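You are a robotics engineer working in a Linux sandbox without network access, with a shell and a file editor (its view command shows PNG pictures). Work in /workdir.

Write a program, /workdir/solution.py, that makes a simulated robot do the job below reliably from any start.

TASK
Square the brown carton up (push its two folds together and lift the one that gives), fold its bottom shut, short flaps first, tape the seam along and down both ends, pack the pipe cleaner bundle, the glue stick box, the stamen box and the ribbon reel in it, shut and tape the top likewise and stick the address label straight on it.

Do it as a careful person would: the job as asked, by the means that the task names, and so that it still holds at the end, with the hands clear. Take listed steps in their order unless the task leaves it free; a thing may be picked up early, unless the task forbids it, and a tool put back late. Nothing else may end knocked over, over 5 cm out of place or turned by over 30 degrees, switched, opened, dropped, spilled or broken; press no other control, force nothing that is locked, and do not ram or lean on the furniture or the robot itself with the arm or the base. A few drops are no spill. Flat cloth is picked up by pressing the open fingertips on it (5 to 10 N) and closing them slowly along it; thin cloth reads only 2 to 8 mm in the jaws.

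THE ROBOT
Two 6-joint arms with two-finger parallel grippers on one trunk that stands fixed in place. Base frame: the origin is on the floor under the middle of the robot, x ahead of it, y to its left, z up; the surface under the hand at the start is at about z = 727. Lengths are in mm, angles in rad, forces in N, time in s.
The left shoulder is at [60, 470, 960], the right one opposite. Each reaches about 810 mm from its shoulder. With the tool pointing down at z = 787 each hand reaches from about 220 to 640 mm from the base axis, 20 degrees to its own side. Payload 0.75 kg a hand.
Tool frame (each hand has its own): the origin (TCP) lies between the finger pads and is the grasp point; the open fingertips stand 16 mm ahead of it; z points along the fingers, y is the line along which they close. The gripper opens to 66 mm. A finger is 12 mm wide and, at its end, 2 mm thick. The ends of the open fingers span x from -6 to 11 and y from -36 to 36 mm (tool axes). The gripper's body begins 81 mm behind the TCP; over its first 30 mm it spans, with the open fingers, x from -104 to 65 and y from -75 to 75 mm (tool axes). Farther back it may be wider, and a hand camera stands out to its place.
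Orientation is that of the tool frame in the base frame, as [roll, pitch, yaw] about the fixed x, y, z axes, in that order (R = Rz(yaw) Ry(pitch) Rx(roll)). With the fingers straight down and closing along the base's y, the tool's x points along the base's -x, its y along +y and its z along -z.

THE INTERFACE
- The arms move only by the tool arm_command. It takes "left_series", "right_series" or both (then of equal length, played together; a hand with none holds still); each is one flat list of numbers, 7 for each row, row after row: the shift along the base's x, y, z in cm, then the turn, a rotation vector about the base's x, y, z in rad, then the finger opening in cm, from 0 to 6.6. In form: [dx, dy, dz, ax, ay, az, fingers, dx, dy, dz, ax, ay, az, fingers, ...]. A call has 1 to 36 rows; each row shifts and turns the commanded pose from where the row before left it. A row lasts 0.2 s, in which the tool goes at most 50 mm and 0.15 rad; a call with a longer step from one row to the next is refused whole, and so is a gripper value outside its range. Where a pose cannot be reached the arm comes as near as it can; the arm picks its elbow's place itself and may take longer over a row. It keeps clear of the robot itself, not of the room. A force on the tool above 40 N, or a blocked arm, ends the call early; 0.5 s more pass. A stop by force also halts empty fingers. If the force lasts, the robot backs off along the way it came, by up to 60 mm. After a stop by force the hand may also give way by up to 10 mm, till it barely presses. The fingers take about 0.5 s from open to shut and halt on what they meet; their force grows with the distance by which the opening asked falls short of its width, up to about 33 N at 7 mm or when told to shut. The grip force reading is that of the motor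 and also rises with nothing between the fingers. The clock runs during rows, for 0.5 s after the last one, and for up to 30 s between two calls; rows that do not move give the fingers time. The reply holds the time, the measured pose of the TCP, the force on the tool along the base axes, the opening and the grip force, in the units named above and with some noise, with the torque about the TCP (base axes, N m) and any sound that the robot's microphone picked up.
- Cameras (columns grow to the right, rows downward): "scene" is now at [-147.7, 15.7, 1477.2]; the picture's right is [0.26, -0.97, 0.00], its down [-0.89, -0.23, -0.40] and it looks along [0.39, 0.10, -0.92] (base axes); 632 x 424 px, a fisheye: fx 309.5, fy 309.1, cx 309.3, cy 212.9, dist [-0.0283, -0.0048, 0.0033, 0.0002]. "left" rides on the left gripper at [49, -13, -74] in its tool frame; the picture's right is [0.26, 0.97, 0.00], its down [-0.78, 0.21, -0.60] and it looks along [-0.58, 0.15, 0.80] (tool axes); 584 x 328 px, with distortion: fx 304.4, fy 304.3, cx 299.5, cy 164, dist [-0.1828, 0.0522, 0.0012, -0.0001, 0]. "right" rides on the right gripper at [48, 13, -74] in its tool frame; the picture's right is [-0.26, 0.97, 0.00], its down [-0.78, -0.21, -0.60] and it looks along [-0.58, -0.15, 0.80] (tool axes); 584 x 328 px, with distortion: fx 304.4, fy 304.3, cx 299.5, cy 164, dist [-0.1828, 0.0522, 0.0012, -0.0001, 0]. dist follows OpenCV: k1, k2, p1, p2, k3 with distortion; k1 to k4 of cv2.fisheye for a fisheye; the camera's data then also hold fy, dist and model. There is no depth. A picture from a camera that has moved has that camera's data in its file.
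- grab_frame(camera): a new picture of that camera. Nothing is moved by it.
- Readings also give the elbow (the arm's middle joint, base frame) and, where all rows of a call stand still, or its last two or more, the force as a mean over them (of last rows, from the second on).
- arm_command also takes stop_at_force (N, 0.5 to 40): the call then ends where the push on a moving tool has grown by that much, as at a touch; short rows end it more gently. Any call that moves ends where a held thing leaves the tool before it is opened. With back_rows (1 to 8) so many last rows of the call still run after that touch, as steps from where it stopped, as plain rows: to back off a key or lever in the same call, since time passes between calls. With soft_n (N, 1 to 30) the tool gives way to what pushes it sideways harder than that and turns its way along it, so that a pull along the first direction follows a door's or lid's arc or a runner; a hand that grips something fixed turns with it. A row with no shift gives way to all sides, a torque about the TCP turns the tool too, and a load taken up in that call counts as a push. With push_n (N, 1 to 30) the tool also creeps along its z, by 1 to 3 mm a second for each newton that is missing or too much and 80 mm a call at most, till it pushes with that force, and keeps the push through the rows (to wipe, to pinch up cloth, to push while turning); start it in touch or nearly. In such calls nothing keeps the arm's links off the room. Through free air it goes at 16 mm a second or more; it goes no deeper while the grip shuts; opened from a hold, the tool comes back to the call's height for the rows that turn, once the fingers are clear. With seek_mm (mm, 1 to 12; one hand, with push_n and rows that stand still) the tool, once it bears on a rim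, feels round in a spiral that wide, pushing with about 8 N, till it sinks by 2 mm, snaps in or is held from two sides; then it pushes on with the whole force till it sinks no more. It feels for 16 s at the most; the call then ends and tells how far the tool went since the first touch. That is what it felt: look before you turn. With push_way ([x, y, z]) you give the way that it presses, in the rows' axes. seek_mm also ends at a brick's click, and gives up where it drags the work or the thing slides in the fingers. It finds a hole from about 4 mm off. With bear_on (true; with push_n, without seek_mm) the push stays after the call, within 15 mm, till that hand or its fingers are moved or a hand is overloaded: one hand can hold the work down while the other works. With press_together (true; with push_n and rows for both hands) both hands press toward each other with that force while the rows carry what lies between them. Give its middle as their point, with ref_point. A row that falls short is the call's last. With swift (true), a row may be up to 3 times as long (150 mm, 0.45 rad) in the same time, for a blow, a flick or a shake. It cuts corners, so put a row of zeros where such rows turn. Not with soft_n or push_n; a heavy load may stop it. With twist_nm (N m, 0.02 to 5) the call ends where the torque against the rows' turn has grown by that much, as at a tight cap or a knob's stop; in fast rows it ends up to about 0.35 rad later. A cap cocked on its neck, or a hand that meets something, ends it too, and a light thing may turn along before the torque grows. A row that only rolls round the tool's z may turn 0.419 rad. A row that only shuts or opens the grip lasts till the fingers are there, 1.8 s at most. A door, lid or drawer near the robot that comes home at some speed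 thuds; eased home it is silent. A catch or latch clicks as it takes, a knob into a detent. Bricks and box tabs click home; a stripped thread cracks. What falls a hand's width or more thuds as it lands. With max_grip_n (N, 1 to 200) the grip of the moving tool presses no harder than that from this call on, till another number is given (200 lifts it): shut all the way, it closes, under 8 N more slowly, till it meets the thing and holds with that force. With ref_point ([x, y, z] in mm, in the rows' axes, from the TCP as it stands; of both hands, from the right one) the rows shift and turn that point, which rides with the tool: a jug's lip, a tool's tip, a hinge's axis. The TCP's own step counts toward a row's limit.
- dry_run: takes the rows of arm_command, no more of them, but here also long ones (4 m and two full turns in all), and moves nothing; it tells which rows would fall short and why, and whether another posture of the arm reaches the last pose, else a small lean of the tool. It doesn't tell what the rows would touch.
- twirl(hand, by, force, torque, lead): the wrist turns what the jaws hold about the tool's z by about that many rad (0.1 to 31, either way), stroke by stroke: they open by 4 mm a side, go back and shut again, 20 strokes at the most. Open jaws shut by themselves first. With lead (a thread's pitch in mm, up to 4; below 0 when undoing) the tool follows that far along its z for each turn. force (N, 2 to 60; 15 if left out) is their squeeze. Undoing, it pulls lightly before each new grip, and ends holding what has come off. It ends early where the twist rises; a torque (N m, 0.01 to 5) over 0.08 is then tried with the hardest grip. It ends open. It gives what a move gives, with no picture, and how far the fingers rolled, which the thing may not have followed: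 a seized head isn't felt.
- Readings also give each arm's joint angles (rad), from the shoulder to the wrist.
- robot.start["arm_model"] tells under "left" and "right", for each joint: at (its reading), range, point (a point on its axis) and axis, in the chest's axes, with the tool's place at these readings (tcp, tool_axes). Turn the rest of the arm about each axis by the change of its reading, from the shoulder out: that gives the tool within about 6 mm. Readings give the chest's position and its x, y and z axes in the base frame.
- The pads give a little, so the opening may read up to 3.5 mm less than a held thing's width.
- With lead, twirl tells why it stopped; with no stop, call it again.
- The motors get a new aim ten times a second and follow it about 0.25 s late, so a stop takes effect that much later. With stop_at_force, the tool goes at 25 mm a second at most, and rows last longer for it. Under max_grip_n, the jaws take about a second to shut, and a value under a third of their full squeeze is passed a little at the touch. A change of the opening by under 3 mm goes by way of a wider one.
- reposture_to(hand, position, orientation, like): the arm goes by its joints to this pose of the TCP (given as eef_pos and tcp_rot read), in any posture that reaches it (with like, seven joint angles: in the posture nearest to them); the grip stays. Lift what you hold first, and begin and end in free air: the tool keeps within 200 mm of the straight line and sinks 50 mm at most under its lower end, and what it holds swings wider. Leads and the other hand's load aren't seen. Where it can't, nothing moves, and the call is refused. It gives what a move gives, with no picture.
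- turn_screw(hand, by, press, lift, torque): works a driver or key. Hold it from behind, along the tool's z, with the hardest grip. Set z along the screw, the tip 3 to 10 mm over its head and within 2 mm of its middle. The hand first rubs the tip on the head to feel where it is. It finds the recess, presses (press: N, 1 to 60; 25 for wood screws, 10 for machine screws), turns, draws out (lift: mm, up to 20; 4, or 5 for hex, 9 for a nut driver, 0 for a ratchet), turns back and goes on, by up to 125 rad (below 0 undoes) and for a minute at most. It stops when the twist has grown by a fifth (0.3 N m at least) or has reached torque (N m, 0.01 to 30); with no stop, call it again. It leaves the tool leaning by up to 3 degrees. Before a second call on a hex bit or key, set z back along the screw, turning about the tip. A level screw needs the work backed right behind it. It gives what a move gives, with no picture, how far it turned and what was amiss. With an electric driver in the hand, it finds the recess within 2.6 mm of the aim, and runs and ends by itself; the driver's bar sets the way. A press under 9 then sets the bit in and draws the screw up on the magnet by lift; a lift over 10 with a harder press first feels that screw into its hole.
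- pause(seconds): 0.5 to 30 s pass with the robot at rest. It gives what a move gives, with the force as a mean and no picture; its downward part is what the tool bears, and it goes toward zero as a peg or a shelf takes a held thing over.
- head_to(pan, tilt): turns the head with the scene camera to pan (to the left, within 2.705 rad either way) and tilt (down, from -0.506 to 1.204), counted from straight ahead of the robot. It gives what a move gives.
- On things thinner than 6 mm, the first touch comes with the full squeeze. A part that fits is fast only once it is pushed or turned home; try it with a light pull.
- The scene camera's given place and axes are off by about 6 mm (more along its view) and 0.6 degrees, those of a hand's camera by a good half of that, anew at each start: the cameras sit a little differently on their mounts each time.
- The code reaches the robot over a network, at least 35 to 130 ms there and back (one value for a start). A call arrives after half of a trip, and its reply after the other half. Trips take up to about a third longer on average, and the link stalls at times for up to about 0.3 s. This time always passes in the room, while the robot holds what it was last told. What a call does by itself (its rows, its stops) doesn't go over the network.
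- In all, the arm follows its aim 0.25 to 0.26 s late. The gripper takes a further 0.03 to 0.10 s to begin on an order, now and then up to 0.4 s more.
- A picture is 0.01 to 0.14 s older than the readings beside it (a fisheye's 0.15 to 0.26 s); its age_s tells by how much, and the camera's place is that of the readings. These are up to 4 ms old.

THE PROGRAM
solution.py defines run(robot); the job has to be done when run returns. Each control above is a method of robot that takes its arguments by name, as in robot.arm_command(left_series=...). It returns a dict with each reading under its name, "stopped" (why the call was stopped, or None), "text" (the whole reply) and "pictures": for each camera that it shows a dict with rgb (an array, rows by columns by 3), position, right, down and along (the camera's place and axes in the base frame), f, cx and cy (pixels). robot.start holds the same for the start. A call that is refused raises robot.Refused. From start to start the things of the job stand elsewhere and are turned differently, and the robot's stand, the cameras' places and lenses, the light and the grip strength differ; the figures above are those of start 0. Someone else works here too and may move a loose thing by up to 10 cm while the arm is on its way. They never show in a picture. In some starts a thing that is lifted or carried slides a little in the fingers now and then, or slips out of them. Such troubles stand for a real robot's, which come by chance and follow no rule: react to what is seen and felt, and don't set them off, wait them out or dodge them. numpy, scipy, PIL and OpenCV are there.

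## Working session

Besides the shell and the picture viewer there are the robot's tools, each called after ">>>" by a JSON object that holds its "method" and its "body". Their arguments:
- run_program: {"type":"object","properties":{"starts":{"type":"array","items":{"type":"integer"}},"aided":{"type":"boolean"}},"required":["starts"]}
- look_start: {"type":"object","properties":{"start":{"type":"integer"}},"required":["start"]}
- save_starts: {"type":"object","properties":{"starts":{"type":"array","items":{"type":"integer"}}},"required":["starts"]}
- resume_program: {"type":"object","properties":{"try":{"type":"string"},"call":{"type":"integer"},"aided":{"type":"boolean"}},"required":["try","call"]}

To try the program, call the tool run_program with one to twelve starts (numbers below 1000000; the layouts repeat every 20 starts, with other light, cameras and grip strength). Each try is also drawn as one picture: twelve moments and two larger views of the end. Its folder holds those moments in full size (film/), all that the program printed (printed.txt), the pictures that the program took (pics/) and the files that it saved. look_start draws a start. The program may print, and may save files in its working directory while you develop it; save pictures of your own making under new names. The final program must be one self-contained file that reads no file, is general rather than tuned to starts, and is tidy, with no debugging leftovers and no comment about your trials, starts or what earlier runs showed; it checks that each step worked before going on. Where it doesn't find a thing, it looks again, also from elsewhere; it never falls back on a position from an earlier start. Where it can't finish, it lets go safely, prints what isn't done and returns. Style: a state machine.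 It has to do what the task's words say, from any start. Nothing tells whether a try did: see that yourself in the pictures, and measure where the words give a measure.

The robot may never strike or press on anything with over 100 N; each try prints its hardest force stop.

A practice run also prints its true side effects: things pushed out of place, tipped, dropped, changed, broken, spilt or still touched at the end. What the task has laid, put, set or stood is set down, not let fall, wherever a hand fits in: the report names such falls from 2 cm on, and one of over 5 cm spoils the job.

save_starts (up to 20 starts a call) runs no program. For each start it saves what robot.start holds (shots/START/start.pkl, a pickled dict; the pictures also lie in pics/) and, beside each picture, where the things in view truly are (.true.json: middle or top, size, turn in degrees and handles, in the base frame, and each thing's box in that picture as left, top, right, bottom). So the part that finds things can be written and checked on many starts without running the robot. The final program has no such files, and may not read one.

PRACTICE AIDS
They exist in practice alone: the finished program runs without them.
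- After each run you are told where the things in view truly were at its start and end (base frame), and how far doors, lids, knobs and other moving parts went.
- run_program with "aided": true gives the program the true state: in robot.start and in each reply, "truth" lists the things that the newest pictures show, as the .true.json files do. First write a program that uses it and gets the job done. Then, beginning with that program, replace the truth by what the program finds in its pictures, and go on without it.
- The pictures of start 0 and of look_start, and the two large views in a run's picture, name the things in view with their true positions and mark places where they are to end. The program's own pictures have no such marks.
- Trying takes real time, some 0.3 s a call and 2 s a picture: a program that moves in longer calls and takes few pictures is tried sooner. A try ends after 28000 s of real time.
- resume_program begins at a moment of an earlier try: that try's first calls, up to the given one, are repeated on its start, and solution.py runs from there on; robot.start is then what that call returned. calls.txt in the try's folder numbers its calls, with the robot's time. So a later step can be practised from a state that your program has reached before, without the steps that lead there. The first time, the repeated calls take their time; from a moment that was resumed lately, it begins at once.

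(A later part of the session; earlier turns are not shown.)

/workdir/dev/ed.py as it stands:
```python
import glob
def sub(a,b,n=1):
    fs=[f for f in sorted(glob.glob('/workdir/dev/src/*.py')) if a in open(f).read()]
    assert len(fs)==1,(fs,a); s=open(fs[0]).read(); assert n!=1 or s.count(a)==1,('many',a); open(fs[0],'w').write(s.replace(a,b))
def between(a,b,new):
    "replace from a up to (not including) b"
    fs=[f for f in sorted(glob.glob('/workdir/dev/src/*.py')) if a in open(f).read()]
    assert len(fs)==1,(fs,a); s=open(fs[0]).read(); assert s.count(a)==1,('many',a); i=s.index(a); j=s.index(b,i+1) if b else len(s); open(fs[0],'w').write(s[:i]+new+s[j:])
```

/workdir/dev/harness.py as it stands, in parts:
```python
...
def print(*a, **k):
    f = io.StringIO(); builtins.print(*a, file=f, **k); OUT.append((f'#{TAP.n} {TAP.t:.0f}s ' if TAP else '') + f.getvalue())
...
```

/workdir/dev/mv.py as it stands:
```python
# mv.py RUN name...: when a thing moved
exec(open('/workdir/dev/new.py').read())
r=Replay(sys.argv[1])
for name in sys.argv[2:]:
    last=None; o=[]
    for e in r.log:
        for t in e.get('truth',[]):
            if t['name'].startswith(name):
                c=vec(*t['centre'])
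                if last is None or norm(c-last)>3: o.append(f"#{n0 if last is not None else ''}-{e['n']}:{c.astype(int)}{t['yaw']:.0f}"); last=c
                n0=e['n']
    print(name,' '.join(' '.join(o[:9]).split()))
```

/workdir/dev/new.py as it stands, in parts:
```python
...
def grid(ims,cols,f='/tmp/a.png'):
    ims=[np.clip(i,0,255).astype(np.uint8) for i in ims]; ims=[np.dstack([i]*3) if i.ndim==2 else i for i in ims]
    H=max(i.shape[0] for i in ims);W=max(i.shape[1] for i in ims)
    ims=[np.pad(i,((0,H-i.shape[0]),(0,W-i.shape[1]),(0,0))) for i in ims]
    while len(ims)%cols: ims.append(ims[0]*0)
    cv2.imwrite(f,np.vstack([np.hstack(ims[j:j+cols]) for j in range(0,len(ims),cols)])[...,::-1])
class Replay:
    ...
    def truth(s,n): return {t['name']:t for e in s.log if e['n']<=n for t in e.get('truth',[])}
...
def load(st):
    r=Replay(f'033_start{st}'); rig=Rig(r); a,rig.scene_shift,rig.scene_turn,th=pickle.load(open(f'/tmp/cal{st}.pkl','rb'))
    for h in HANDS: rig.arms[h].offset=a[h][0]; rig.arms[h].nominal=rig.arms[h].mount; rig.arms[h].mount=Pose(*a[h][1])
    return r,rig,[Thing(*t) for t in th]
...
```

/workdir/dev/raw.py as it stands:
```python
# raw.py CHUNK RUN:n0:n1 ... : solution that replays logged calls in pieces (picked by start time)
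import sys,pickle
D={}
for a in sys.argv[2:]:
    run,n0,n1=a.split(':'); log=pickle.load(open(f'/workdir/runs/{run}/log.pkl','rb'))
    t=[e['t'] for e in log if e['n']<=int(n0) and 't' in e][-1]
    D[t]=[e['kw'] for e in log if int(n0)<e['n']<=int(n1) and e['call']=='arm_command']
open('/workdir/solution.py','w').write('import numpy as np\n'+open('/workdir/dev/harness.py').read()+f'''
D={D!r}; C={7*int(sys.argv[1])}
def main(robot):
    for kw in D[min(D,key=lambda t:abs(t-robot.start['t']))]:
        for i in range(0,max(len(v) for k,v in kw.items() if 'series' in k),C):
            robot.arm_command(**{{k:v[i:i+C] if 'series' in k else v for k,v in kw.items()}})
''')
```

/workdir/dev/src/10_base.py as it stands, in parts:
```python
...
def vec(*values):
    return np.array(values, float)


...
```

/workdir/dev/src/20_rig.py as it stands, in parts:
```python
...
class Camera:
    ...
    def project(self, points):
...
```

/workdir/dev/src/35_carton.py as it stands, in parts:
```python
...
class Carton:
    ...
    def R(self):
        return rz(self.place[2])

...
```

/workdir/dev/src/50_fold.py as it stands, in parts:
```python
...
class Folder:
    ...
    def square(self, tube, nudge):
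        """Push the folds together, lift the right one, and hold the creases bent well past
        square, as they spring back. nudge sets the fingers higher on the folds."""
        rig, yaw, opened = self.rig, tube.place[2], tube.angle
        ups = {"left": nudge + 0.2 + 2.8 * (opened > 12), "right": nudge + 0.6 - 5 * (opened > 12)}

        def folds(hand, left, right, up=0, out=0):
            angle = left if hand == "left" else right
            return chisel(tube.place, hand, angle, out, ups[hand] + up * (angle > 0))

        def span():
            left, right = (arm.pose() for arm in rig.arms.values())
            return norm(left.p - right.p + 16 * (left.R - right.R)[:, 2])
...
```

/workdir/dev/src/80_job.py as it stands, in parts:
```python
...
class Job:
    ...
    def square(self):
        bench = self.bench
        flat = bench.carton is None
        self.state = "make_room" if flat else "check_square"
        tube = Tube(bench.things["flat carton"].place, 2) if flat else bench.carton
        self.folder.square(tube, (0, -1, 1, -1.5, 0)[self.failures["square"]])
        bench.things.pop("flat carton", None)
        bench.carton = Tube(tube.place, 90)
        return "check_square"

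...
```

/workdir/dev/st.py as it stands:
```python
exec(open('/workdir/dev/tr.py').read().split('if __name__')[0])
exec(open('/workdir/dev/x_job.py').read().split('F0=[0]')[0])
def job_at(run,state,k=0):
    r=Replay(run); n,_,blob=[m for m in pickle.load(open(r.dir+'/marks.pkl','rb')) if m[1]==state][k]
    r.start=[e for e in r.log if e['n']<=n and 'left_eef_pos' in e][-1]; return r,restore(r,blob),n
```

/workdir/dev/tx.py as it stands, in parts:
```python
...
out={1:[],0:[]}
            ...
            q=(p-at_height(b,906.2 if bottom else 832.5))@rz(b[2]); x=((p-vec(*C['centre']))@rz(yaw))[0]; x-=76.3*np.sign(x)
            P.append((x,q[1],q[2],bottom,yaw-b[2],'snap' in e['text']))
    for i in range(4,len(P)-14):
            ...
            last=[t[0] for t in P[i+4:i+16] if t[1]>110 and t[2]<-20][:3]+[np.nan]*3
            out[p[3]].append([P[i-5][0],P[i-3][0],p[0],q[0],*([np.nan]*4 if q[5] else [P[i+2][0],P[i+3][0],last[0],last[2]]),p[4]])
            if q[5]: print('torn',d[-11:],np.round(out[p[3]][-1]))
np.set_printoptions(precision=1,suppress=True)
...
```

```bash
cd /workdir/runs; for d in 05[4-9]_* 06[0-6]_*; do grep -h -A3 "^#[0-9]* [0-9]*s [a-z_ ]*: .*left the tool" $d/out.txt | grep -E "left the tool" | cut -c1-70 | sed "s/^/$d /"; done; cd ../dev; ./fl 062_start55 130 20; python3 mv.py 062_start55 "blue tape gun" | cut -c1-150 | tail -40
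```

```text
054_start8 #305 763s return_gun: stopped in row 23 (right hand): the held thing l
058_start1 #40 92s make_room: stopped in row 3 (right hand): the held thing left 
062_start43 #322 703s pack: stopped in row 8 (right hand): the held thing left the
062_start49 #308 683s pack: stopped in row 8 (right hand): the held thing left the
062_start55 #130 307s fetch_gun: stopped in row 2 (right hand): the held thing lef
062_start55 #147 350s tape: stopped in row 27 (right hand): the held thing left th
066_start21 #283 632s pack: stopped in row 9 (right hand): the held thing left the
-- 062_start55
#130 307s   TEXT [] stopped in row 2 (right hand): the held thing left the tool; the commanded pose is now the measured one
#130 307s fetch_gun: stopped in row 2 (right hand): the held thing left the tool; the commanded pose is now the measured one
#147 350s   TEXT [] stopped in row 27 (right hand): the held thing left the tool; the commanded pose is now the measured one
#147 350s tape: stopped in row 27 (right hand): the held thing left the tool; the commanded pose is now the measured one
#156 368s check_gun: the tape gun is no longer where it was
#165 390s check_gun: the tape gun is no longer where it was
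#174 412s check_gun: the tape gun is no longer where it was
#182 427s check_tape: the tape does not cover the seam
#193 450s fetch_gun: the tape gun is no longer where it was
blue tape gun #-0:[ 424 -564 754]8 #128-129:[ 449 -618 754]7 #143-144:[ 541 -608 875]7 #144-145:[ 541 -608 917]7 #146-147:[ 361 -572 774]37
```

```bash
cd /workdir/dev; python3 tr.py 062_start55 126 148 | cut -d' ' -f1-3,9-22 | sed 's/C\[.*//' | cut -c1-110; cat gg.py | head -20; python3 raw.py 2 062_start55:145:147
```

```text
126  297 0] w66 R[393.2 -581.7 774.4] F[-2 2 2] w44 
127  299 0] w66 R[394.2 -583.5 733.8] F[-2 2 3] w44 
128  301 -2] w66 R[394.5 -583.  733.1] F[-3 1 6] w22 
129  306 0] w66 R[510.1 -566.2 902.1] F[-8 2 0] w0 
130  307 1] w66 R[510.7 -566.4 905. ] F[3 0 2] w0 
131  308 1] w66 R[510.4 -566.2 904.2] F[4 0 1] w0 
132  310 1] w66 R[510.4 -566.2 904.2] F[4 -1 0] w0 
133  311 -3 1] w66 R[510.3 -566.2 903.6] F[4 -1 2] w0 
134  312 -3 0] w66 R[510.5 -566.3 901.9] F[-3 0 -1] w6 
135  313 -4 0] w66 R[525.2 -561.8 933.3] F[-10  0 -2] w6 
136  319 -3] w66 R[223. -530.1 1016.7] F[3 -1 2] w66 
138  328 0 -2] w66 R[443.8 -615.  933.7] F[-4 1 -1] w66 
140  331 -1] w66 R[417.8 -634.8 803.1] F[-1 2 2] w44 
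141  332 -1] w66 R[417.6 -635.  774.5] F[-3 2 3] w44 
142  334 -1] w66 R[419.6 -637.4 735.3] F[-1 2 4] w44 
143  336 -2] w66 R[420.4 -637.1 735.4] F[-3 1 3] w22 
144  342 0] w66 R[516.1 -624.1 899.7] F[-9 1 -5] w22 
145  343 -1] w66 R[516.1 -623.8 941.9] F[-5 1 -6] w22 
147  350 0] w66 R[495.6 -438.6 1093.1] F[-2 -2 -2] w0 
148  351 -1] w66 R[495.9 -438.1 1093.1] F[-2 -1 -2] w0 
exec(open('/workdir/dev/tr.py').read().split('if __name')[0])
rows=[]
for d in sorted(sum((glob.glob('/workdir/runs/'+g) for g in sys.argv[1:]),[])):
    r=Replay(os.path.basename(d)); rig=calrig(r); marks=pickle.load(open(d+'/marks.pkl','rb'))
    for (n0,s,_),(n1,_,_) in zip(marks,marks[1:]):
        if s!='fetch_gun': continue
        E=[e for e in r.log if n0<e['n']<=n1 and e['call']=='arm_command' and 15<e['right_grip_width']<30]
        if not E: continue
        rig.take(E[0]); P=rig.arms['right'].pose(); z0=(P.p+16*P.R[:,2])[2]; rig.take(E[-1]); P=rig.arms['right'].pose(); z1=(P.p+16*P.R[:,2])[2]
        rows.append((round(E[0]['right_gripper_force']),os.path.basename(d).replace('_start','/')[1:],round(z0),E[0]['right_grip_width'])); break
for row in sorted(rows): print(*row,end=' | ')
```

>>> {"method": "resume_program", "body": {"try": "062_start55", "call": 146, "aided": true}}

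```text
start 55: the program ran to its end; ended at 361 s after 18 calls; force stops 0; side effects: post gun is still touched; picture: runs/067_start55/film.png
truly, at the start (base frame, mm): brown carton middle [367.0, -201.0, 729.0], turned -79.0 degrees; pipe cleaner bundle middle [287.0, 31.0, 737.0], turned -5.0 degrees; brown carton inside top [324.0, -209.0, 805.0], turned -79.0 degrees; glue stick box middle [394.0, 100.0, 734.0], turned 8.0 degrees; stamen box middle [279.0, 183.0, 739.0], turned -82.0 degrees; ribbon reel middle [289.0, 109.0, 737.0], turned -78.0 degrees; address label middle [530.0, 61.0, 800.0], turned -89.0 degrees; brown carton back top flap middle [482.0, -332.0, 738.0], turned to 0.0 degrees (shut 90.0, open 0.0); brown carton back wall middle [395.0, -349.0, 738.0], turned to 178.0 degrees (shut 90.0, open 0.0); brown carton back bottom flap middle [308.0, -365.0, 738.0], turned to 0.0 degrees (shut 90.0, open 0.0); brown carton front top flap middle [455.0, -185.0, 729.0], turned to 0.0 degrees (shut 90.0, open 0.0); blue tape gun middle [424.0, -564.0, 754.0], turned 8.0 degrees; brown carton left top flap middle [445.0, -156.0, 735.0], turned to 0.0 degrees (shut 90.0, open 0.0); brown carton left wall middle [362.0, -172.0, 735.0], turned to 2.0 degrees (shut 90.0, open 0.0); brown carton front bottom flap middle [280.0, -218.0, 729.0], turned to 0.0 degrees (shut 90.0, open 0.0); brown carton left bottom flap middle [278.0, -187.0, 735.0], turned to 0.0 degrees (shut 90.0, open 0.0)
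truly, at the end (base frame, mm): brown carton middle [306.0, -253.0, 853.0], turned -46.0 degrees; pipe cleaner bundle middle [287.0, 31.0, 737.0], turned -5.0 degrees; glue stick box middle [394.0, 100.0, 734.0], turned 8.0 degrees; stamen box middle [279.0, 183.0, 739.0], turned -82.0 degrees; ribbon reel middle [289.0, 109.0, 737.0], turned -78.0 degrees; address label middle [530.0, 61.0, 800.0], turned -89.0 degrees; blue tape gun middle [534.0, -366.0, 1090.0], turned 43.0 degrees; brown carton right bottom flap middle [409.0, -249.0, 902.0], turned to 86.7 degrees (shut 90.0, open 0.0); brown carton back bottom flap middle [395.0, -165.0, 930.0], turned to 47.7 degrees (shut 90.0, open 0.0); brown carton front bottom flap middle [326.0, -233.0, 930.0], turned to 47.8 degrees (shut 90.0, open 0.0); brown carton back wall middle [416.0, -146.0, 853.0], turned to 90.1 degrees (shut 90.0, open 0.0); hamper tray middle [366.0, 390.0, 740.0], turned -90.0 degrees; brown carton left bottom flap middle [313.0, -150.0, 902.0], turned to 86.7 degrees (shut 90.0, open 0.0); brown carton right top flap middle [435.0, -276.0, 769.0], turned to 0.0 degrees (shut 90.0, open 0.0); carton leaflet middle [750.0, -246.0, 858.0], turned -81.0 degrees; brown carton left wall middle [286.0, -123.0, 853.0], turned to 89.9 degrees (shut 90.0, open 0.0)
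truly, parts that move: brown carton back top flap turns from 90 (shut) to 0 (open) degrees: 0 at the start, 0 to 3.9 on the way, 0.9 at the end; brown carton back wall turns from 90 (shut) to 0 (open) degrees: 178 at the start, 45 to 178 on the way, 90.1 at the end; brown carton back bottom flap turns from 90 (shut) to 0 (open) degrees: 0 at the start, -3.7 to 89 on the way, 47.7 at the end; brown carton front top flap turns from 90 (shut) to 0 (open) degrees: 0 at the start, -0.9 to 1.2 on the way, 0.4 at the end; brown carton left top flap turns from 90 (shut) to 0 (open) degrees: 0 at the start, 0 to 0 on the way, 0 at the end; brown carton left wall turns from 90 (shut) to 0 (open) degrees: 2 at the start, 2 to 135 on the way, 89.9 at the end; brown carton front bottom flap turns from 90 (shut) to 0 (open) degrees: 0 at the start, -0.3 to 90.3 on the way, 47.8 at the end; brown carton left bottom flap turns from 90 (shut) to 0 (open) degrees: 0 at the start, 0 to 130.1 on the way, 86.7 at the end
```

```bash
cd /workdir/dev; python3 - <<'E'
import pickle,numpy as np
from scipy.spatial.transform import Rotation as R
np.set_printoptions(precision=0,suppress=True)
L=pickle.load(open('/workdir/runs/067_start55/log.pkl','rb'))
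for e in L:
    g=[t for t in e.get('truth',[]) if 'gun' in t['name']]
    if 'right_eef_pos' in e:
        p=np.array(e['right_eef_pos']); M=R.from_euler('xyz',e['right_tcp_rot']).as_matrix()
        print(e['n'],p,e['right_grip_width'],e['right_gripper_force'],*( [g[0]['centre'],(g[0]['centre']-p)@M,(g[0]['handles'][0]-p)@M] if g else []),e.get('stopped') or '')
E
```

```text
0 [ 519. -628.  957.] 21.8 32.6 [541.0, -608.0, 917.0] [ 39. -15.  27.] [-30.  -1. -37.] 
1 [ 513. -611.  972.] 21.8 33.0 [529.0, -588.0, 932.0] [ 39. -15.  27.] [-30.  -1. -37.] 
2 [ 506. -597.  986.] 21.8 33.5 [516.0, -571.0, 945.0] [ 39. -15.  27.] [-30.  -1. -37.] 
3 [ 499. -580.  998.] 21.8 33.2 [503.0, -553.0, 957.0] [ 39. -15.  27.] [-30.  -2. -37.] 
4 [ 494. -566. 1011.] 21.8 33.0 [491.0, -539.0, 969.0] [ 39. -16.  27.] [-30.  -2. -37.] 
5 [ 488. -550. 1024.] 21.8 33.0 [480.0, -525.0, 982.0] [ 39. -15.  26.] [-30.  -2. -38.] 
6 [ 483. -536. 1036.] 21.8 33.2 [469.0, -514.0, 994.0] [ 39. -16.  26.] [-30.  -2. -38.] 
7 [ 482. -520. 1048.] 21.8 33.0 [463.0, -502.0, 1005.0] [ 39. -16.  26.] [-30.  -3. -38.] 
8 [ 479. -505. 1060.] 21.8 32.9 [458.0, -493.0, 1016.0] [ 39. -15.  26.] [-29.  -3. -38.] 
9 [ 477. -489. 1070.] 21.8 33.2 [454.0, -482.0, 1026.0] [ 40. -15.  26.] [-30.  -3. -38.] 
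10 [ 480. -472. 1079.] 21.8 33.5 [458.0, -472.0, 1032.0] [ 40. -15.  29.] [-25.  -3. -39.] 
11 [ 482. -457. 1086.] 21.8 32.8 [462.0, -462.0, 1039.0] [ 40. -14.  29.] [-25.  -2. -39.] 
12 [ 485. -441. 1096.] 21.8 32.7 [468.0, -451.0, 1049.0] [ 39. -15.  29.] [-25.  -2. -40.] 
13 [ 491. -427. 1103.] 21.8 33.4 [477.0, -440.0, 1057.0] [ 39. -14.  28.] [-25.  -2. -40.] 
14 [ 497. -412. 1111.] 21.8 32.9 [488.0, -428.0, 1064.0] [ 39. -14.  29.] [-25.  -2. -41.] 
15 [ 501. -396. 1118.] 21.8 33.1 [497.0, -415.0, 1071.0] [ 39. -15.  29.] [-26.  -2. -40.] 
16 [ 508. -381. 1125.] 21.8 32.7 [509.0, -400.0, 1079.0] [ 38. -16.  28.] [-25.  -2. -41.] 
17 [ 516. -366. 1131.] 21.8 33.3 [521.0, -384.0, 1085.0] [ 38. -15.  28.] [-25.  -2. -41.] 
18 [ 524. -351. 1136.] 21.8 32.7 [534.0, -366.0, 1090.0] [ 38. -15.  28.] [-26.  -2. -41.] 
```

```bash
cd /workdir/dev; sed -i 's/P\[i-5\]\[0\],P\[i-3\]\[0\]/P[i-6][0],P[i-4][0]/' tx.py; python3 tx.py '066_*'; python3 sq.py '060_*' '061_*' '062_*' | tr '|' '\n' | grep -v ' ok ' | tr '\n' '|'; grep -h -B3 -A1 "check_label: an arm" ../runs/066_start52/out.txt | cut -c1-200; python3 - <<'E'
import pickle
L=pickle.load(open('/workdir/runs/066_start52/log.pkl','rb'))
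for e in L:
    if e['n'] in(515,516): print(e['n'],e['left_joint angles'],e['right_joint angles'],[l[:300] for l in e['text'].split('\n') if 'reach' in l])
E
```

```text
wall-38 wall-6 top-85 top0 top50 top95 wall-25 wall-53 dyaw
bottom 12
   nanmean [-1.   2.2 -1.3  0.3 -1.4 -1.9 -0.3 -2.   0.7]
   nanstd [3.  4.5 6.4 5.7 4.9 4.8 4.5 6.4 1.1]
   nanmin [ -8.1  -6.7 -10.6  -8.8 -11.4 -13.2  -8.6 -20.3  -0.6]
   nanmax [ 3.   9.8 12.1 12.9 10.3  7.4  6.4  4.9  2.4]
top 11
   nanmean [-1.9  0.5 -1.1 -0.   0.9 -1.   1.3  0.4 -0.2]
   nanstd [2.3 4.1 6.3 5.4 3.5 3.8 4.8 4.5 0.4]
   nanmin [-5.7 -4.3 -8.  -6.5 -2.4 -6.2 -5.1 -7.2 -1. ]
   nanmax [ 2.5 11.1 11.9 12.  11.3  9.3 11.3  8.2  0.4]
 730.9 737.8 734.0 SLIP 061/33 6 | 731.2 731.0 735.5 SLIP 061/33 6 | 731.3 730.6 735.9 flat 060/34 8 | 731.5 737.4 738.7 SLIP 060/34 4 | 733.0 738.5 736.7 SLIP 061/22 3 | 733.3 733.9 737.4 SLIP 061/22 4 | |#486 1063s   spot label False 1
#515 1107s == stick_label -> check_label btf=90 ftf=90 ltf=90 lw=90 rtf=90 rw=90
#516 1109s == check_label -> None btf=90 ftf=90 ltf=90 lw=90 rtf=90 rw=90
#516 1109s check_label: an arm fell short of a pose
#523 1122s   fit [ 361.  -200.6   44.8] err [5.  0.9 0.6] 0.37 [90, 90, 90, 90]
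515 [1.147, 0.476, 0.0, 2.007, -0.105, -0.6, 1.663] [0.361, 0.384, 0.0, 1.915, 0.843, 1.026, -2.108] []
516 [0.97, -0.054, 0.0, 2.335, -0.171, 0.003, 1.218] [0.264, 0.031, 0.0, 2.119, 0.6, 1.204, -1.635] ["left hand out of reach, approached as far as the arm can: row 7 (row 7: the arm can't take that pose from this posture; short by 6.0 mm and 0.017 rad)"]
```

```bash
cd /workdir/dev; python3 - <<'E'
s=open('tx.py').read()
s=s.replace("'snap' in e['text']))","'snap' in e['text'],e['right_grip_width'],e['right_gripper_force'],s,'rip' in e['text']))")
s=s.replace("            if q[5]: print(","            if '-v' in sys.argv: print(d[-11:].replace('_start','/'),'bt'[1-p[3]],round(p[7]),max(t[6] for t in P[max(0,i-12):i]),'sl',*[P[j][8] for j in (i-12,i-4,i,i+1,i+2)],'x',*np.round([P[i-11][0]]+out[p[3]][-1][:-1]).astype(int))\n            if q[5]: print(")
open('tx.py','w').write(s)
E
python3 tx.py '066_*' -v | head -24
```

```text
066/21 b 31 22.3 sl -1 -3 -5 -5 0 x -1 3 8 12 8 -1 -3 3 1
066/21 t 31 22.3 sl -1 -2 -2 -1 0 x -6 -4 1 -2 -4 -2 -6 -2 -2
066/41 b 32 21.8 sl -1 -2 -2 0 0 x -5 0 0 -4 -9 -4 -2 0 4
066/41 t 33 21.8 sl -1 -1 -1 0 0 x -4 -2 -3 -4 -7 0 -3 1 1
066/45 b 29 22.0 sl -2 -2 -1 -1 0 x -1 -2 1 -4 -1 -2 2 -6 -4
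066/45 t 29 22.0 sl -1 -2 -1 -1 0 x -5 -2 -1 -6 -2 -1 -4 -4 -2
066/46 b 33 22.1 sl -1 -1 0 0 0 x -2 -2 1 -6 0 1 1 -1 -4
066/46 t 33 22.1 sl -1 -2 -1 -1 0 x -6 -4 -2 -7 -5 0 -3 -2 -4
066/47 b 24 23.0 sl -2 -5 -5 -5 -3 x -1 3 10 9 13 10 7 6 5
066/47 t 24 23.0 sl -1 -5 -6 -5 -3 x 0 2 11 12 12 11 9 8 8
066/50 b 27 21.9 sl -1 -1 0 0 0 x -4 -5 -1 -8 -3 -2 -5 -9 -6
066/51 b 33 22.0 sl -1 -2 -1 0 0 x -1 -3 4 0 3 2 3 5 3
066/51 t 33 22.0 sl -1 -1 0 0 0 x -5 -6 -4 -8 -1 -1 0 3 1
066/52 b 26 22.4 sl -1 -3 -3 -2 0 x -2 0 4 0 1 -3 -3 4 -3
066/52 t 26 22.4 sl -1 -4 -5 -4 -2 x -4 0 5 6 3 1 0 3 1
066/56 b 33 22.0 sl -1 -2 -1 0 0 x 1 0 6 -2 -2 -2 -2 -3 -3
066/56 t 33 22.0 sl -1 -2 -3 -3 -2 x -2 -4 -1 0 5 3 1 1 -1
066/57 b 33 21.8 sl -2 -1 -1 -1 0 x -5 -8 -7 -11 -8 -6 -5 0 1
066/57 t 33 21.8 sl -2 -2 -1 -1 -1 x -3 -2 0 -7 -6 -1 -3 -5 -7
066/58 b 28 22.1 sl -1 -1 0 0 0 x 1 0 4 -5 1 0 -2 2 1
066/58 t 28 22.1 sl 0 -1 -1 -1 0 x -3 -1 -1 -3 -1 1 -1 0 3
066/59 b 21 24.0 sl -6 -3 -5 -3 0 x 9 0 -3 3 0 -11 -13 -6 -20
066/59 t 21 23.8 sl -1 -4 -5 -3 -1 x -5 1 2 7 5 0 -2 11 8
wall-38 wall-6 top-85 top0 top50 top95 wall-25 wall-53 dyaw
```

```bash
cd /workdir/dev; python3 - <<'E'
exec(open('ed.py').read())
sub('(0, -1, 1, -1.5, 0)[self','(0, 1, -1, 2, -2)[self')
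sub('nudge + 0.2 + 2.8 * (opened > 12)','nudge + 0.4 + 2.6 * (opened > 12)')
E
cat > /tmp/q.py <<'E'
exec(open('/workdir/dev/st.py').read())
r,job,n=job_at('062_start55','check_gun',0); rig=job.rig
ims=[]
for e in r.log:
    if 136<e['n']<166 and e['call']=='grab_frame':
        cam=r.pic(rig,e['n']); g=r.truth(e['n'])['blue tape gun']; u=cam.project(vec(*g['centre'])).astype(int); print(e['n'],list(e['pics']),g)
        im=cam.rgb
        if cam.fisheye: im=cv2.resize(cv2.getRectSubPix(im,(146,82),tuple(map(float,u))),None,fx=4,fy=4,interpolation=cv2.INTER_CUBIC)
        ims.append(np.clip(im,0,255).astype(np.uint8))
grid(ims[:2]+ims[3:5],2)
E
python3 /tmp/q.py | cut -c1-330
```

```text
137 ['scene'] {'name': 'blue tape gun', 'centre': [449.0, -619.0, 754.0], 'size': [307.0, 125.0, 58.0], 'yaw': 7.0, 'tilt': 0, 'foot_top_z': [725.0, 783.0], 'handles': [[358.0, -648.0, 754.0]]}
139 ['right'] {'name': 'blue tape gun', 'centre': [449.0, -619.0, 754.0], 'size': [307.0, 125.0, 58.0], 'yaw': 7.0, 'tilt': 0, 'foot_top_z': [725.0, 783.0], 'handles': [[358.0, -648.0, 754.0]]}
146 ['scene'] {'name': 'blue tape gun', 'centre': [541.0, -608.0, 917.0], 'size': [307.0, 125.0, 58.0], 'yaw': 7.0, 'tilt': 67, 'foot_top_z': [764.0, 1070.0], 'handles': [[507.0, -630.0, 1003.0]]}
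154 ['scene'] {'name': 'blue tape gun', 'centre': [361.0, -572.0, 774.0], 'size': [307.0, 125.0, 58.0], 'yaw': 37.0, 'tilt': 90, 'foot_top_z': [661.0, 888.0], 'handles': [[287.0, -628.0, 757.0]]}
156 ['right'] {'name': 'blue tape gun', 'centre': [361.0, -572.0, 774.0], 'size': [307.0, 125.0, 58.0], 'yaw': 37.0, 'tilt': 90, 'foot_top_z': [661.0, 888.0], 'handles': [[287.0, -628.0, 757.0]]}
163 ['scene'] {'name': 'blue tape gun', 'centre': [361.0, -572.0, 774.0], 'size': [307.0, 125.0, 58.0], 'yaw': 37.0, 'tilt': 90, 'foot_top_z': [661.0, 888.0], 'handles': [[287.0, -628.0, 757.0]]}
165 ['right'] {'name': 'blue tape gun', 'centre': [361.0, -572.0, 774.0], 'size': [307.0, 125.0, 58.0], 'yaw': 37.0, 'tilt': 90, 'foot_top_z': [661.0, 888.0], 'handles': [[287.0, -628.0, 757.0]]}
```

View /tmp/a.png

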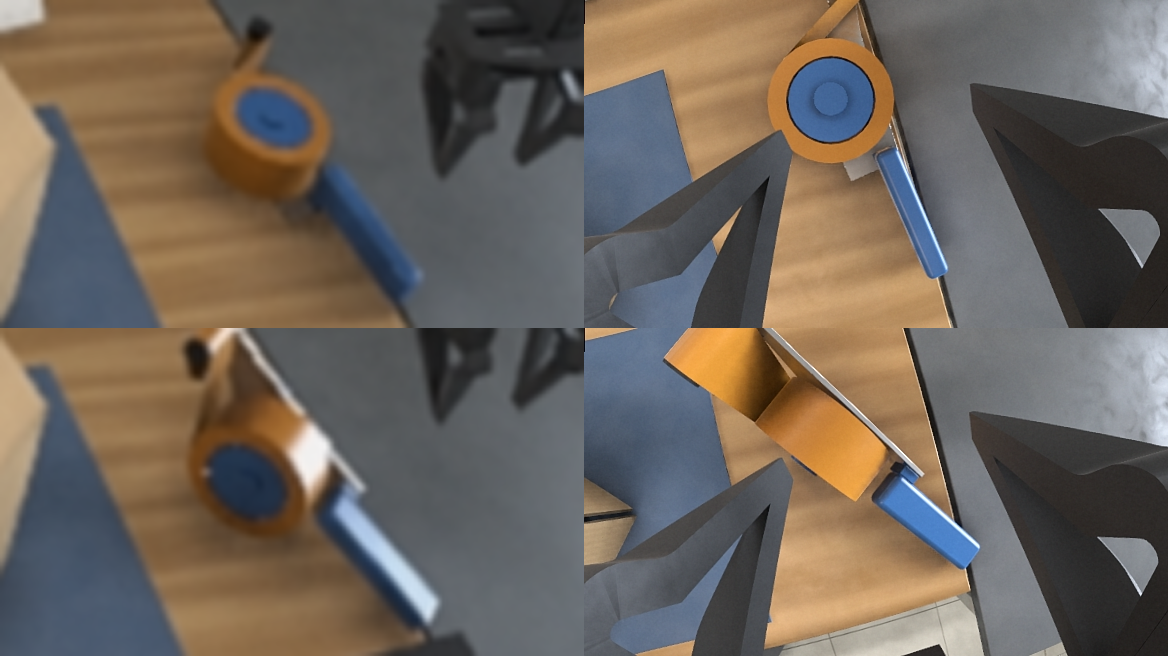

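```bash
cd /workdir/dev; grep -n "spread" mock3.py | head -3; timeout 300 bash mk 3 10 2>&1 | cut -c1-170 | tail; ./bld fails=7 tmax=1900 roll=1
```

```text
3: t=1088 . square124:r-tape=2.0
10: t=1111 .. square124:r-tape=1.6
```

>>> {"method": "run_program", "body": {"starts": [50,60,62,63,64,68,69,73,74,75,77,78], "aided": true}}

```text
start 50: the program ran to its end; ended at 1111 s after 521 calls; force stops 0; side effects: none; picture: runs/068_start50/film.png
truly, at the start (base frame, mm): brown carton middle [474.0, -203.0, 729.0], turned -97.0 degrees; pipe cleaner bundle middle [334.0, -23.0, 737.0], turned 5.0 degrees; brown carton inside top [430.0, -197.0, 805.0], turned -97.0 degrees; glue stick box middle [326.0, 56.0, 734.0], turned -25.0 degrees; stamen box middle [293.0, 146.0, 739.0], turned -111.0 degrees; ribbon reel middle [385.0, 138.0, 737.0], turned -90.0 degrees; address label middle [456.0, 47.0, 800.0], turned -91.0 degrees; label feeder middle [494.0, 46.0, 762.0], turned -91.0 degrees; brown carton left bottom flap middle [393.0, -162.0, 735.0], turned to 0.0 degrees (shut 90.0, open 0.0); brown carton front bottom flap middle [386.0, -191.0, 729.0], turned to 0.0 degrees (shut 90.0, open 0.0); hamper tray middle [366.0, 340.0, 740.0], turned -90.0 degrees; brown carton left wall middle [478.0, -173.0, 735.0], turned to 2.0 degrees (shut 90.0, open 0.0); brown carton back bottom flap middle [366.0, -340.0, 738.0], turned to 0.0 degrees (shut 90.0, open 0.0); brown carton back wall middle [454.0, -351.0, 738.0], turned to 178.0 degrees (shut 90.0, open 0.0); brown carton left top flap middle [562.0, -184.0, 735.0], turned to 0.0 degrees (shut 90.0, open 0.0); brown carton front top flap middle [562.0, -214.0, 729.0], turned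 to 0.0 degrees (shut 90.0, open 0.0)
truly, at the end (base frame, mm): brown carton middle [410.0, -144.0, 779.0], turned -46.0 degrees; address label middle [378.0, -161.0, 832.0], turned -135.0 degrees; blue tape gun middle [434.0, -606.0, 754.0], turned 7.0 degrees; brown carton back top flap middle [328.0, -224.0, 830.0], turned to 90.0 degrees (shut 90.0, open 0.0); brown carton back wall middle [300.0, -251.0, 779.0], turned to 90.4 degrees (shut 90.0, open 0.0); hamper tray middle [366.0, 340.0, 740.0], turned -90.0 degrees
truly, parts that move: brown carton left bottom flap turns from 90 (shut) to 0 (open) degrees: 0 at the start, 0 to 130.2 on the way, 89.7 at the end; brown carton front bottom flap turns from 90 (shut) to 0 (open) degrees: 0 at the start, -0.6 to 90.3 on the way, 90 at the end; brown carton left wall turns from 90 (shut) to 0 (open) degrees: 2 at the start, 2 to 135 on the way, 89.6 at the end; brown carton back bottom flap turns from 90 (shut) to 0 (open) degrees: 0 at the start, -0.8 to 90.3 on the way, 89.9 at the end; brown carton back wall turns from 90 (shut) to 0 (open) degrees: 178 at the start, 45 to 178 on the way, 90.4 at the end; brown carton left top flap turns from 90 (shut) to 0 (open) degrees: 0 at the start, 0 to 129.5 on the way, 90 at the end; brown carton front top flap turns from 90 (shut) to 0 (open) degrees: 0 at the start, -96 to 90.3 on the way, 90.3 at the end; brown carton back top flap turns from 90 (shut) to 0 (open) degrees: 0 at the start, -96.6 to 90.3 on the way, 90 at the end

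start 60: the program ran to its end; ended at 1094 s after 500 calls; force stops 0; side effects: none; picture: runs/068_start60/film.png
truly, at the start (base frame, mm): brown carton middle [378.0, -227.0, 729.0], turned -123.0 degrees; pipe cleaner bundle middle [330.0, -2.0, 737.0], turned 11.0 degrees; brown carton inside top [340.0, -203.0, 805.0], turned -123.0 degrees; glue stick box middle [234.0, 61.0, 734.0], turned 0.0 degrees; stamen box middle [258.0, 133.0, 739.0], turned -83.0 degrees; ribbon reel middle [342.0, 101.0, 737.0], turned -41.0 degrees; address label middle [465.0, 23.0, 800.0], turned -96.0 degrees; brown carton left wall middle [394.0, -201.0, 735.0], turned to 2.0 degrees (shut 90.0, open 0.0); brown carton left top flap middle [465.0, -247.0, 735.0], turned to 0.0 degrees (shut 90.0, open 0.0); brown carton front top flap middle [452.0, -275.0, 729.0], turned to 0.0 degrees (shut 90.0, open 0.0); brown carton back wall middle [297.0, -353.0, 738.0], turned to 178.0 degrees (shut 90.0, open 0.0); brown carton left bottom flap middle [322.0, -156.0, 735.0], turned to 0.0 degrees (shut 90.0, open 0.0); brown carton back top flap middle [372.0, -401.0, 738.0], turned to 0.0 degrees (shut 90.0, open 0.0); brown carton front bottom flap middle [303.0, -179.0, 729.0], turned to 0.0 degrees (shut 90.0, open 0.0); brown carton back bottom flap middle [222.0, -305.0, 738.0], turned to 0.0 degrees (shut 90.0, open 0.0); label feeder middle [503.0, 19.0, 762.0], turned -96.0 degrees
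truly, at the end (base frame, mm): brown carton middle [416.0, -150.0, 779.0], turned -46.0 degrees; address label middle [380.0, -171.0, 832.0], turned -135.0 degrees; blue tape gun middle [393.0, -610.0, 754.0], turned 4.0 degrees; hamper tray middle [316.0, 340.0, 740.0], turned -90.0 degrees; brown carton back top flap middle [334.0, -231.0, 830.0], turned to 89.9 degrees (shut 90.0, open 0.0); brown carton back wall middle [307.0, -258.0, 779.0], turned to 90.5 degrees (shut 90.0, open 0.0); brown carton right wall middle [436.0, -280.0, 779.0], turned to 89.5 degrees (shut 90.0, open 0.0); brown carton left top flap middle [313.0, -155.0, 826.0], turned to 89.9 degrees (shut 90.0, open 0.0); brown carton front top flap middle [389.0, -176.0, 830.0], turned to 90.2 degrees (shut 90.0, open 0.0); brown carton back bottom flap middle [334.0, -231.0, 729.0], turned to 90.0 degrees (shut 90.0, open 0.0)
truly, parts that move: brown carton left wall turns from 90 (shut) to 0 (open) degrees: 2 at the start, 2 to 135 on the way, 89.5 at the end; brown carton left top flap turns from 90 (shut) to 0 (open) degrees: 0 at the start, 0 to 129.8 on the way, 89.9 at the end; brown carton front top flap turns from 90 (shut) to 0 (open) degrees: 0 at the start, -94.3 to 90.2 on the way, 90.2 at the end; brown carton back wall turns from 90 (shut) to 0 (open) degrees: 178 at the start, 45 to 178 on the way, 90.5 at the end; brown carton left bottom flap turns from 90 (shut) to 0 (open) degrees: 0 at the start, 0 to 130.2 on the way, 89.7 at the end; brown carton back top flap turns from 90 (shut) to 0 (open) degrees: 0 at the start, -101.2 to 90.3 on the way, 89.9 at the end; brown carton front bottom flap turns from 90 (shut) to 0 (open) degrees: 0 at the start, -0.3 to 90.3 on the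 way, 89.9 at the end; brown carton back bottom flap turns from 90 (shut) to 0 (open) degrees: 0 at the start, -2.6 to 90.3 on the way, 90 at the end

start 62: the program ran to its end; ended at 1201 s after 489 calls; force stops 0; side effects: none; picture: runs/068_start62/film.png
truly, at the start (base frame, mm): brown carton middle [412.0, -217.0, 729.0], turned -116.0 degrees; pipe cleaner bundle middle [299.0, -30.0, 737.0], turned -2.0 degrees; brown carton inside top [372.0, -197.0, 805.0], turned -116.0 degrees; glue stick box middle [226.0, 39.0, 734.0], turned 4.0 degrees; stamen box middle [236.0, -129.0, 741.0], turned 90.0 degrees; ribbon reel middle [265.0, 121.0, 737.0], turned -143.0 degrees; address label middle [478.0, 71.0, 800.0], turned -79.0 degrees; brown carton back top flap middle [426.0, -391.0, 738.0], turned to 0.0 degrees (shut 90.0, open 0.0); brown carton back wall middle [346.0, -352.0, 738.0], turned to 178.0 degrees (shut 90.0, open 0.0); label feeder middle [516.0, 78.0, 762.0], turned -79.0 degrees; brown carton back bottom flap middle [266.0, -312.0, 738.0], turned to 0.0 degrees (shut 90.0, open 0.0); brown carton front top flap middle [492.0, -256.0, 729.0], turned to 0.0 degrees (shut 90.0, open 0.0); brown carton left bottom flap middle [349.0, -153.0, 735.0], turned to 0.0 degrees (shut 90.0, open 0.0); brown carton left top flap middle [501.0, -227.0, 735.0], turned to 0.0 degrees (shut 90.0, open 0.0); brown carton left wall middle [425.0, -190.0, 735.0], turned to 2.0 degrees (shut 90.0, open 0.0); blue tape gun middle [382.0, -602.0, 754.0], turned 9.0 degrees
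truly, at the end (base frame, mm): brown carton middle [421.0, -147.0, 779.0], turned -46.0 degrees; pipe cleaner bundle middle [408.0, -241.0, 747.0], turned -137.0 degrees; glue stick box middle [326.0, -162.0, 743.0], turned -136.0 degrees; ribbon reel middle [393.0, -179.0, 743.0], turned 159.0 degrees; address label middle [478.0, 71.0, 800.0], turned -79.0 degrees; blue tape gun middle [567.0, -480.0, 754.0], turned 98.0 degrees; brown carton right wall middle [441.0, -278.0, 780.0], turned to 89.7 degrees (shut 90.0, open 0.0); brown carton right top flap middle [414.0, -250.0, 828.0], turned to 86.7 degrees (shut 90.0, open 0.0); brown carton back top flap middle [331.0, -236.0, 857.0], turned to 45.0 degrees (shut 90.0, open 0.0); brown carton front top flap middle [402.0, -166.0, 857.0], turned to 44.8 degrees (shut 90.0, open 0.0); carton leaflet middle [718.0, -178.0, 858.0], turned -87.0 degrees; brown carton back wall middle [311.0, -254.0, 780.0], turned to 90.3 degrees (shut 90.0, open 0.0); hamper tray middle [316.0, 340.0, 740.0], turned -90.0 degrees; brown carton left top flap middle [319.0, -151.0, 829.0], turned to 86.7 degrees (shut 90.0, open 0.0)
truly, parts that move: brown carton back top flap turns from 90 (shut) to 0 (open) degrees: 0 at the start, -97.9 to 90 on the way, 45 at the end; brown carton back wall turns from 90 (shut) to 0 (open) degrees: 178 at the start, 45 to 178 on the way, 90.3 at the end; brown carton back bottom flap turns from 90 (shut) to 0 (open) degrees: 0 at the start, -2.6 to 90.3 on the way, 89.9 at the end; brown carton front top flap turns from 90 (shut) to 0 (open) degrees: 0 at the start, -96.2 to 89.7 on the way, 44.8 at the end; brown carton left bottom flap turns from 90 (shut) to 0 (open) degrees: 0 at the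 start, 0 to 130 on the way, 89.7 at the end; brown carton left top flap turns from 90 (shut) to 0 (open) degrees: 0 at the start, 0 to 129.9 on the way, 86.7 at the end; brown carton left wall turns from 90 (shut) to 0 (open) degrees: 2 at the start, 2 to 135 on the way, 89.7 at the end; brown carton front bottom flap turns from 90 (shut) to 0 (open) degrees: 0 at the start, 0 to 90.3 on the way, 89.9 at the end

start 63: the program ran to its end; ended at 1103 s after 491 calls; force stops 0; side effects: none; picture: runs/068_start63/film.png
truly, at the start (base frame, mm): brown carton middle [453.0, -196.0, 729.0], turned -94.0 degrees; pipe cleaner bundle middle [411.0, 34.0, 737.0], turned -2.0 degrees; brown carton inside top [408.0, -194.0, 805.0], turned -94.0 degrees; glue stick box middle [354.0, 89.0, 734.0], turned 0.0 degrees; stamen box middle [351.0, 151.0, 739.0], turned -8.0 degrees; ribbon reel middle [456.0, 103.0, 737.0], turned 170.0 degrees; address label middle [557.0, 94.0, 800.0], turned -92.0 degrees; brown carton left bottom flap middle [370.0, -161.0, 735.0], turned to 0.0 degrees (shut 90.0, open 0.0); brown carton front bottom flap middle [364.0, -191.0, 729.0], turned to 0.0 degrees (shut 90.0, open 0.0); brown carton back bottom flap middle [355.0, -341.0, 738.0], turned to 0.0 degrees (shut 90.0, open 0.0); brown carton left wall middle [455.0, -166.0, 735.0], turned to 2.0 degrees (shut 90.0, open 0.0); brown carton back wall middle [443.0, -346.0, 738.0], turned to 178.0 degrees (shut 90.0, open 0.0); brown carton left top flap middle [539.0, -172.0, 735.0], turned to 0.0 degrees (shut 90.0, open 0.0); brown carton front top flap middle [541.0, -202.0, 729.0], turned to 0.0 degrees (shut 90.0, open 0.0); brown carton back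 top flap middle [532.0, -352.0, 738.0], turned to 0.0 degrees (shut 90.0, open 0.0); blue tape gun middle [445.0, -548.0, 754.0], turned 11.0 degrees
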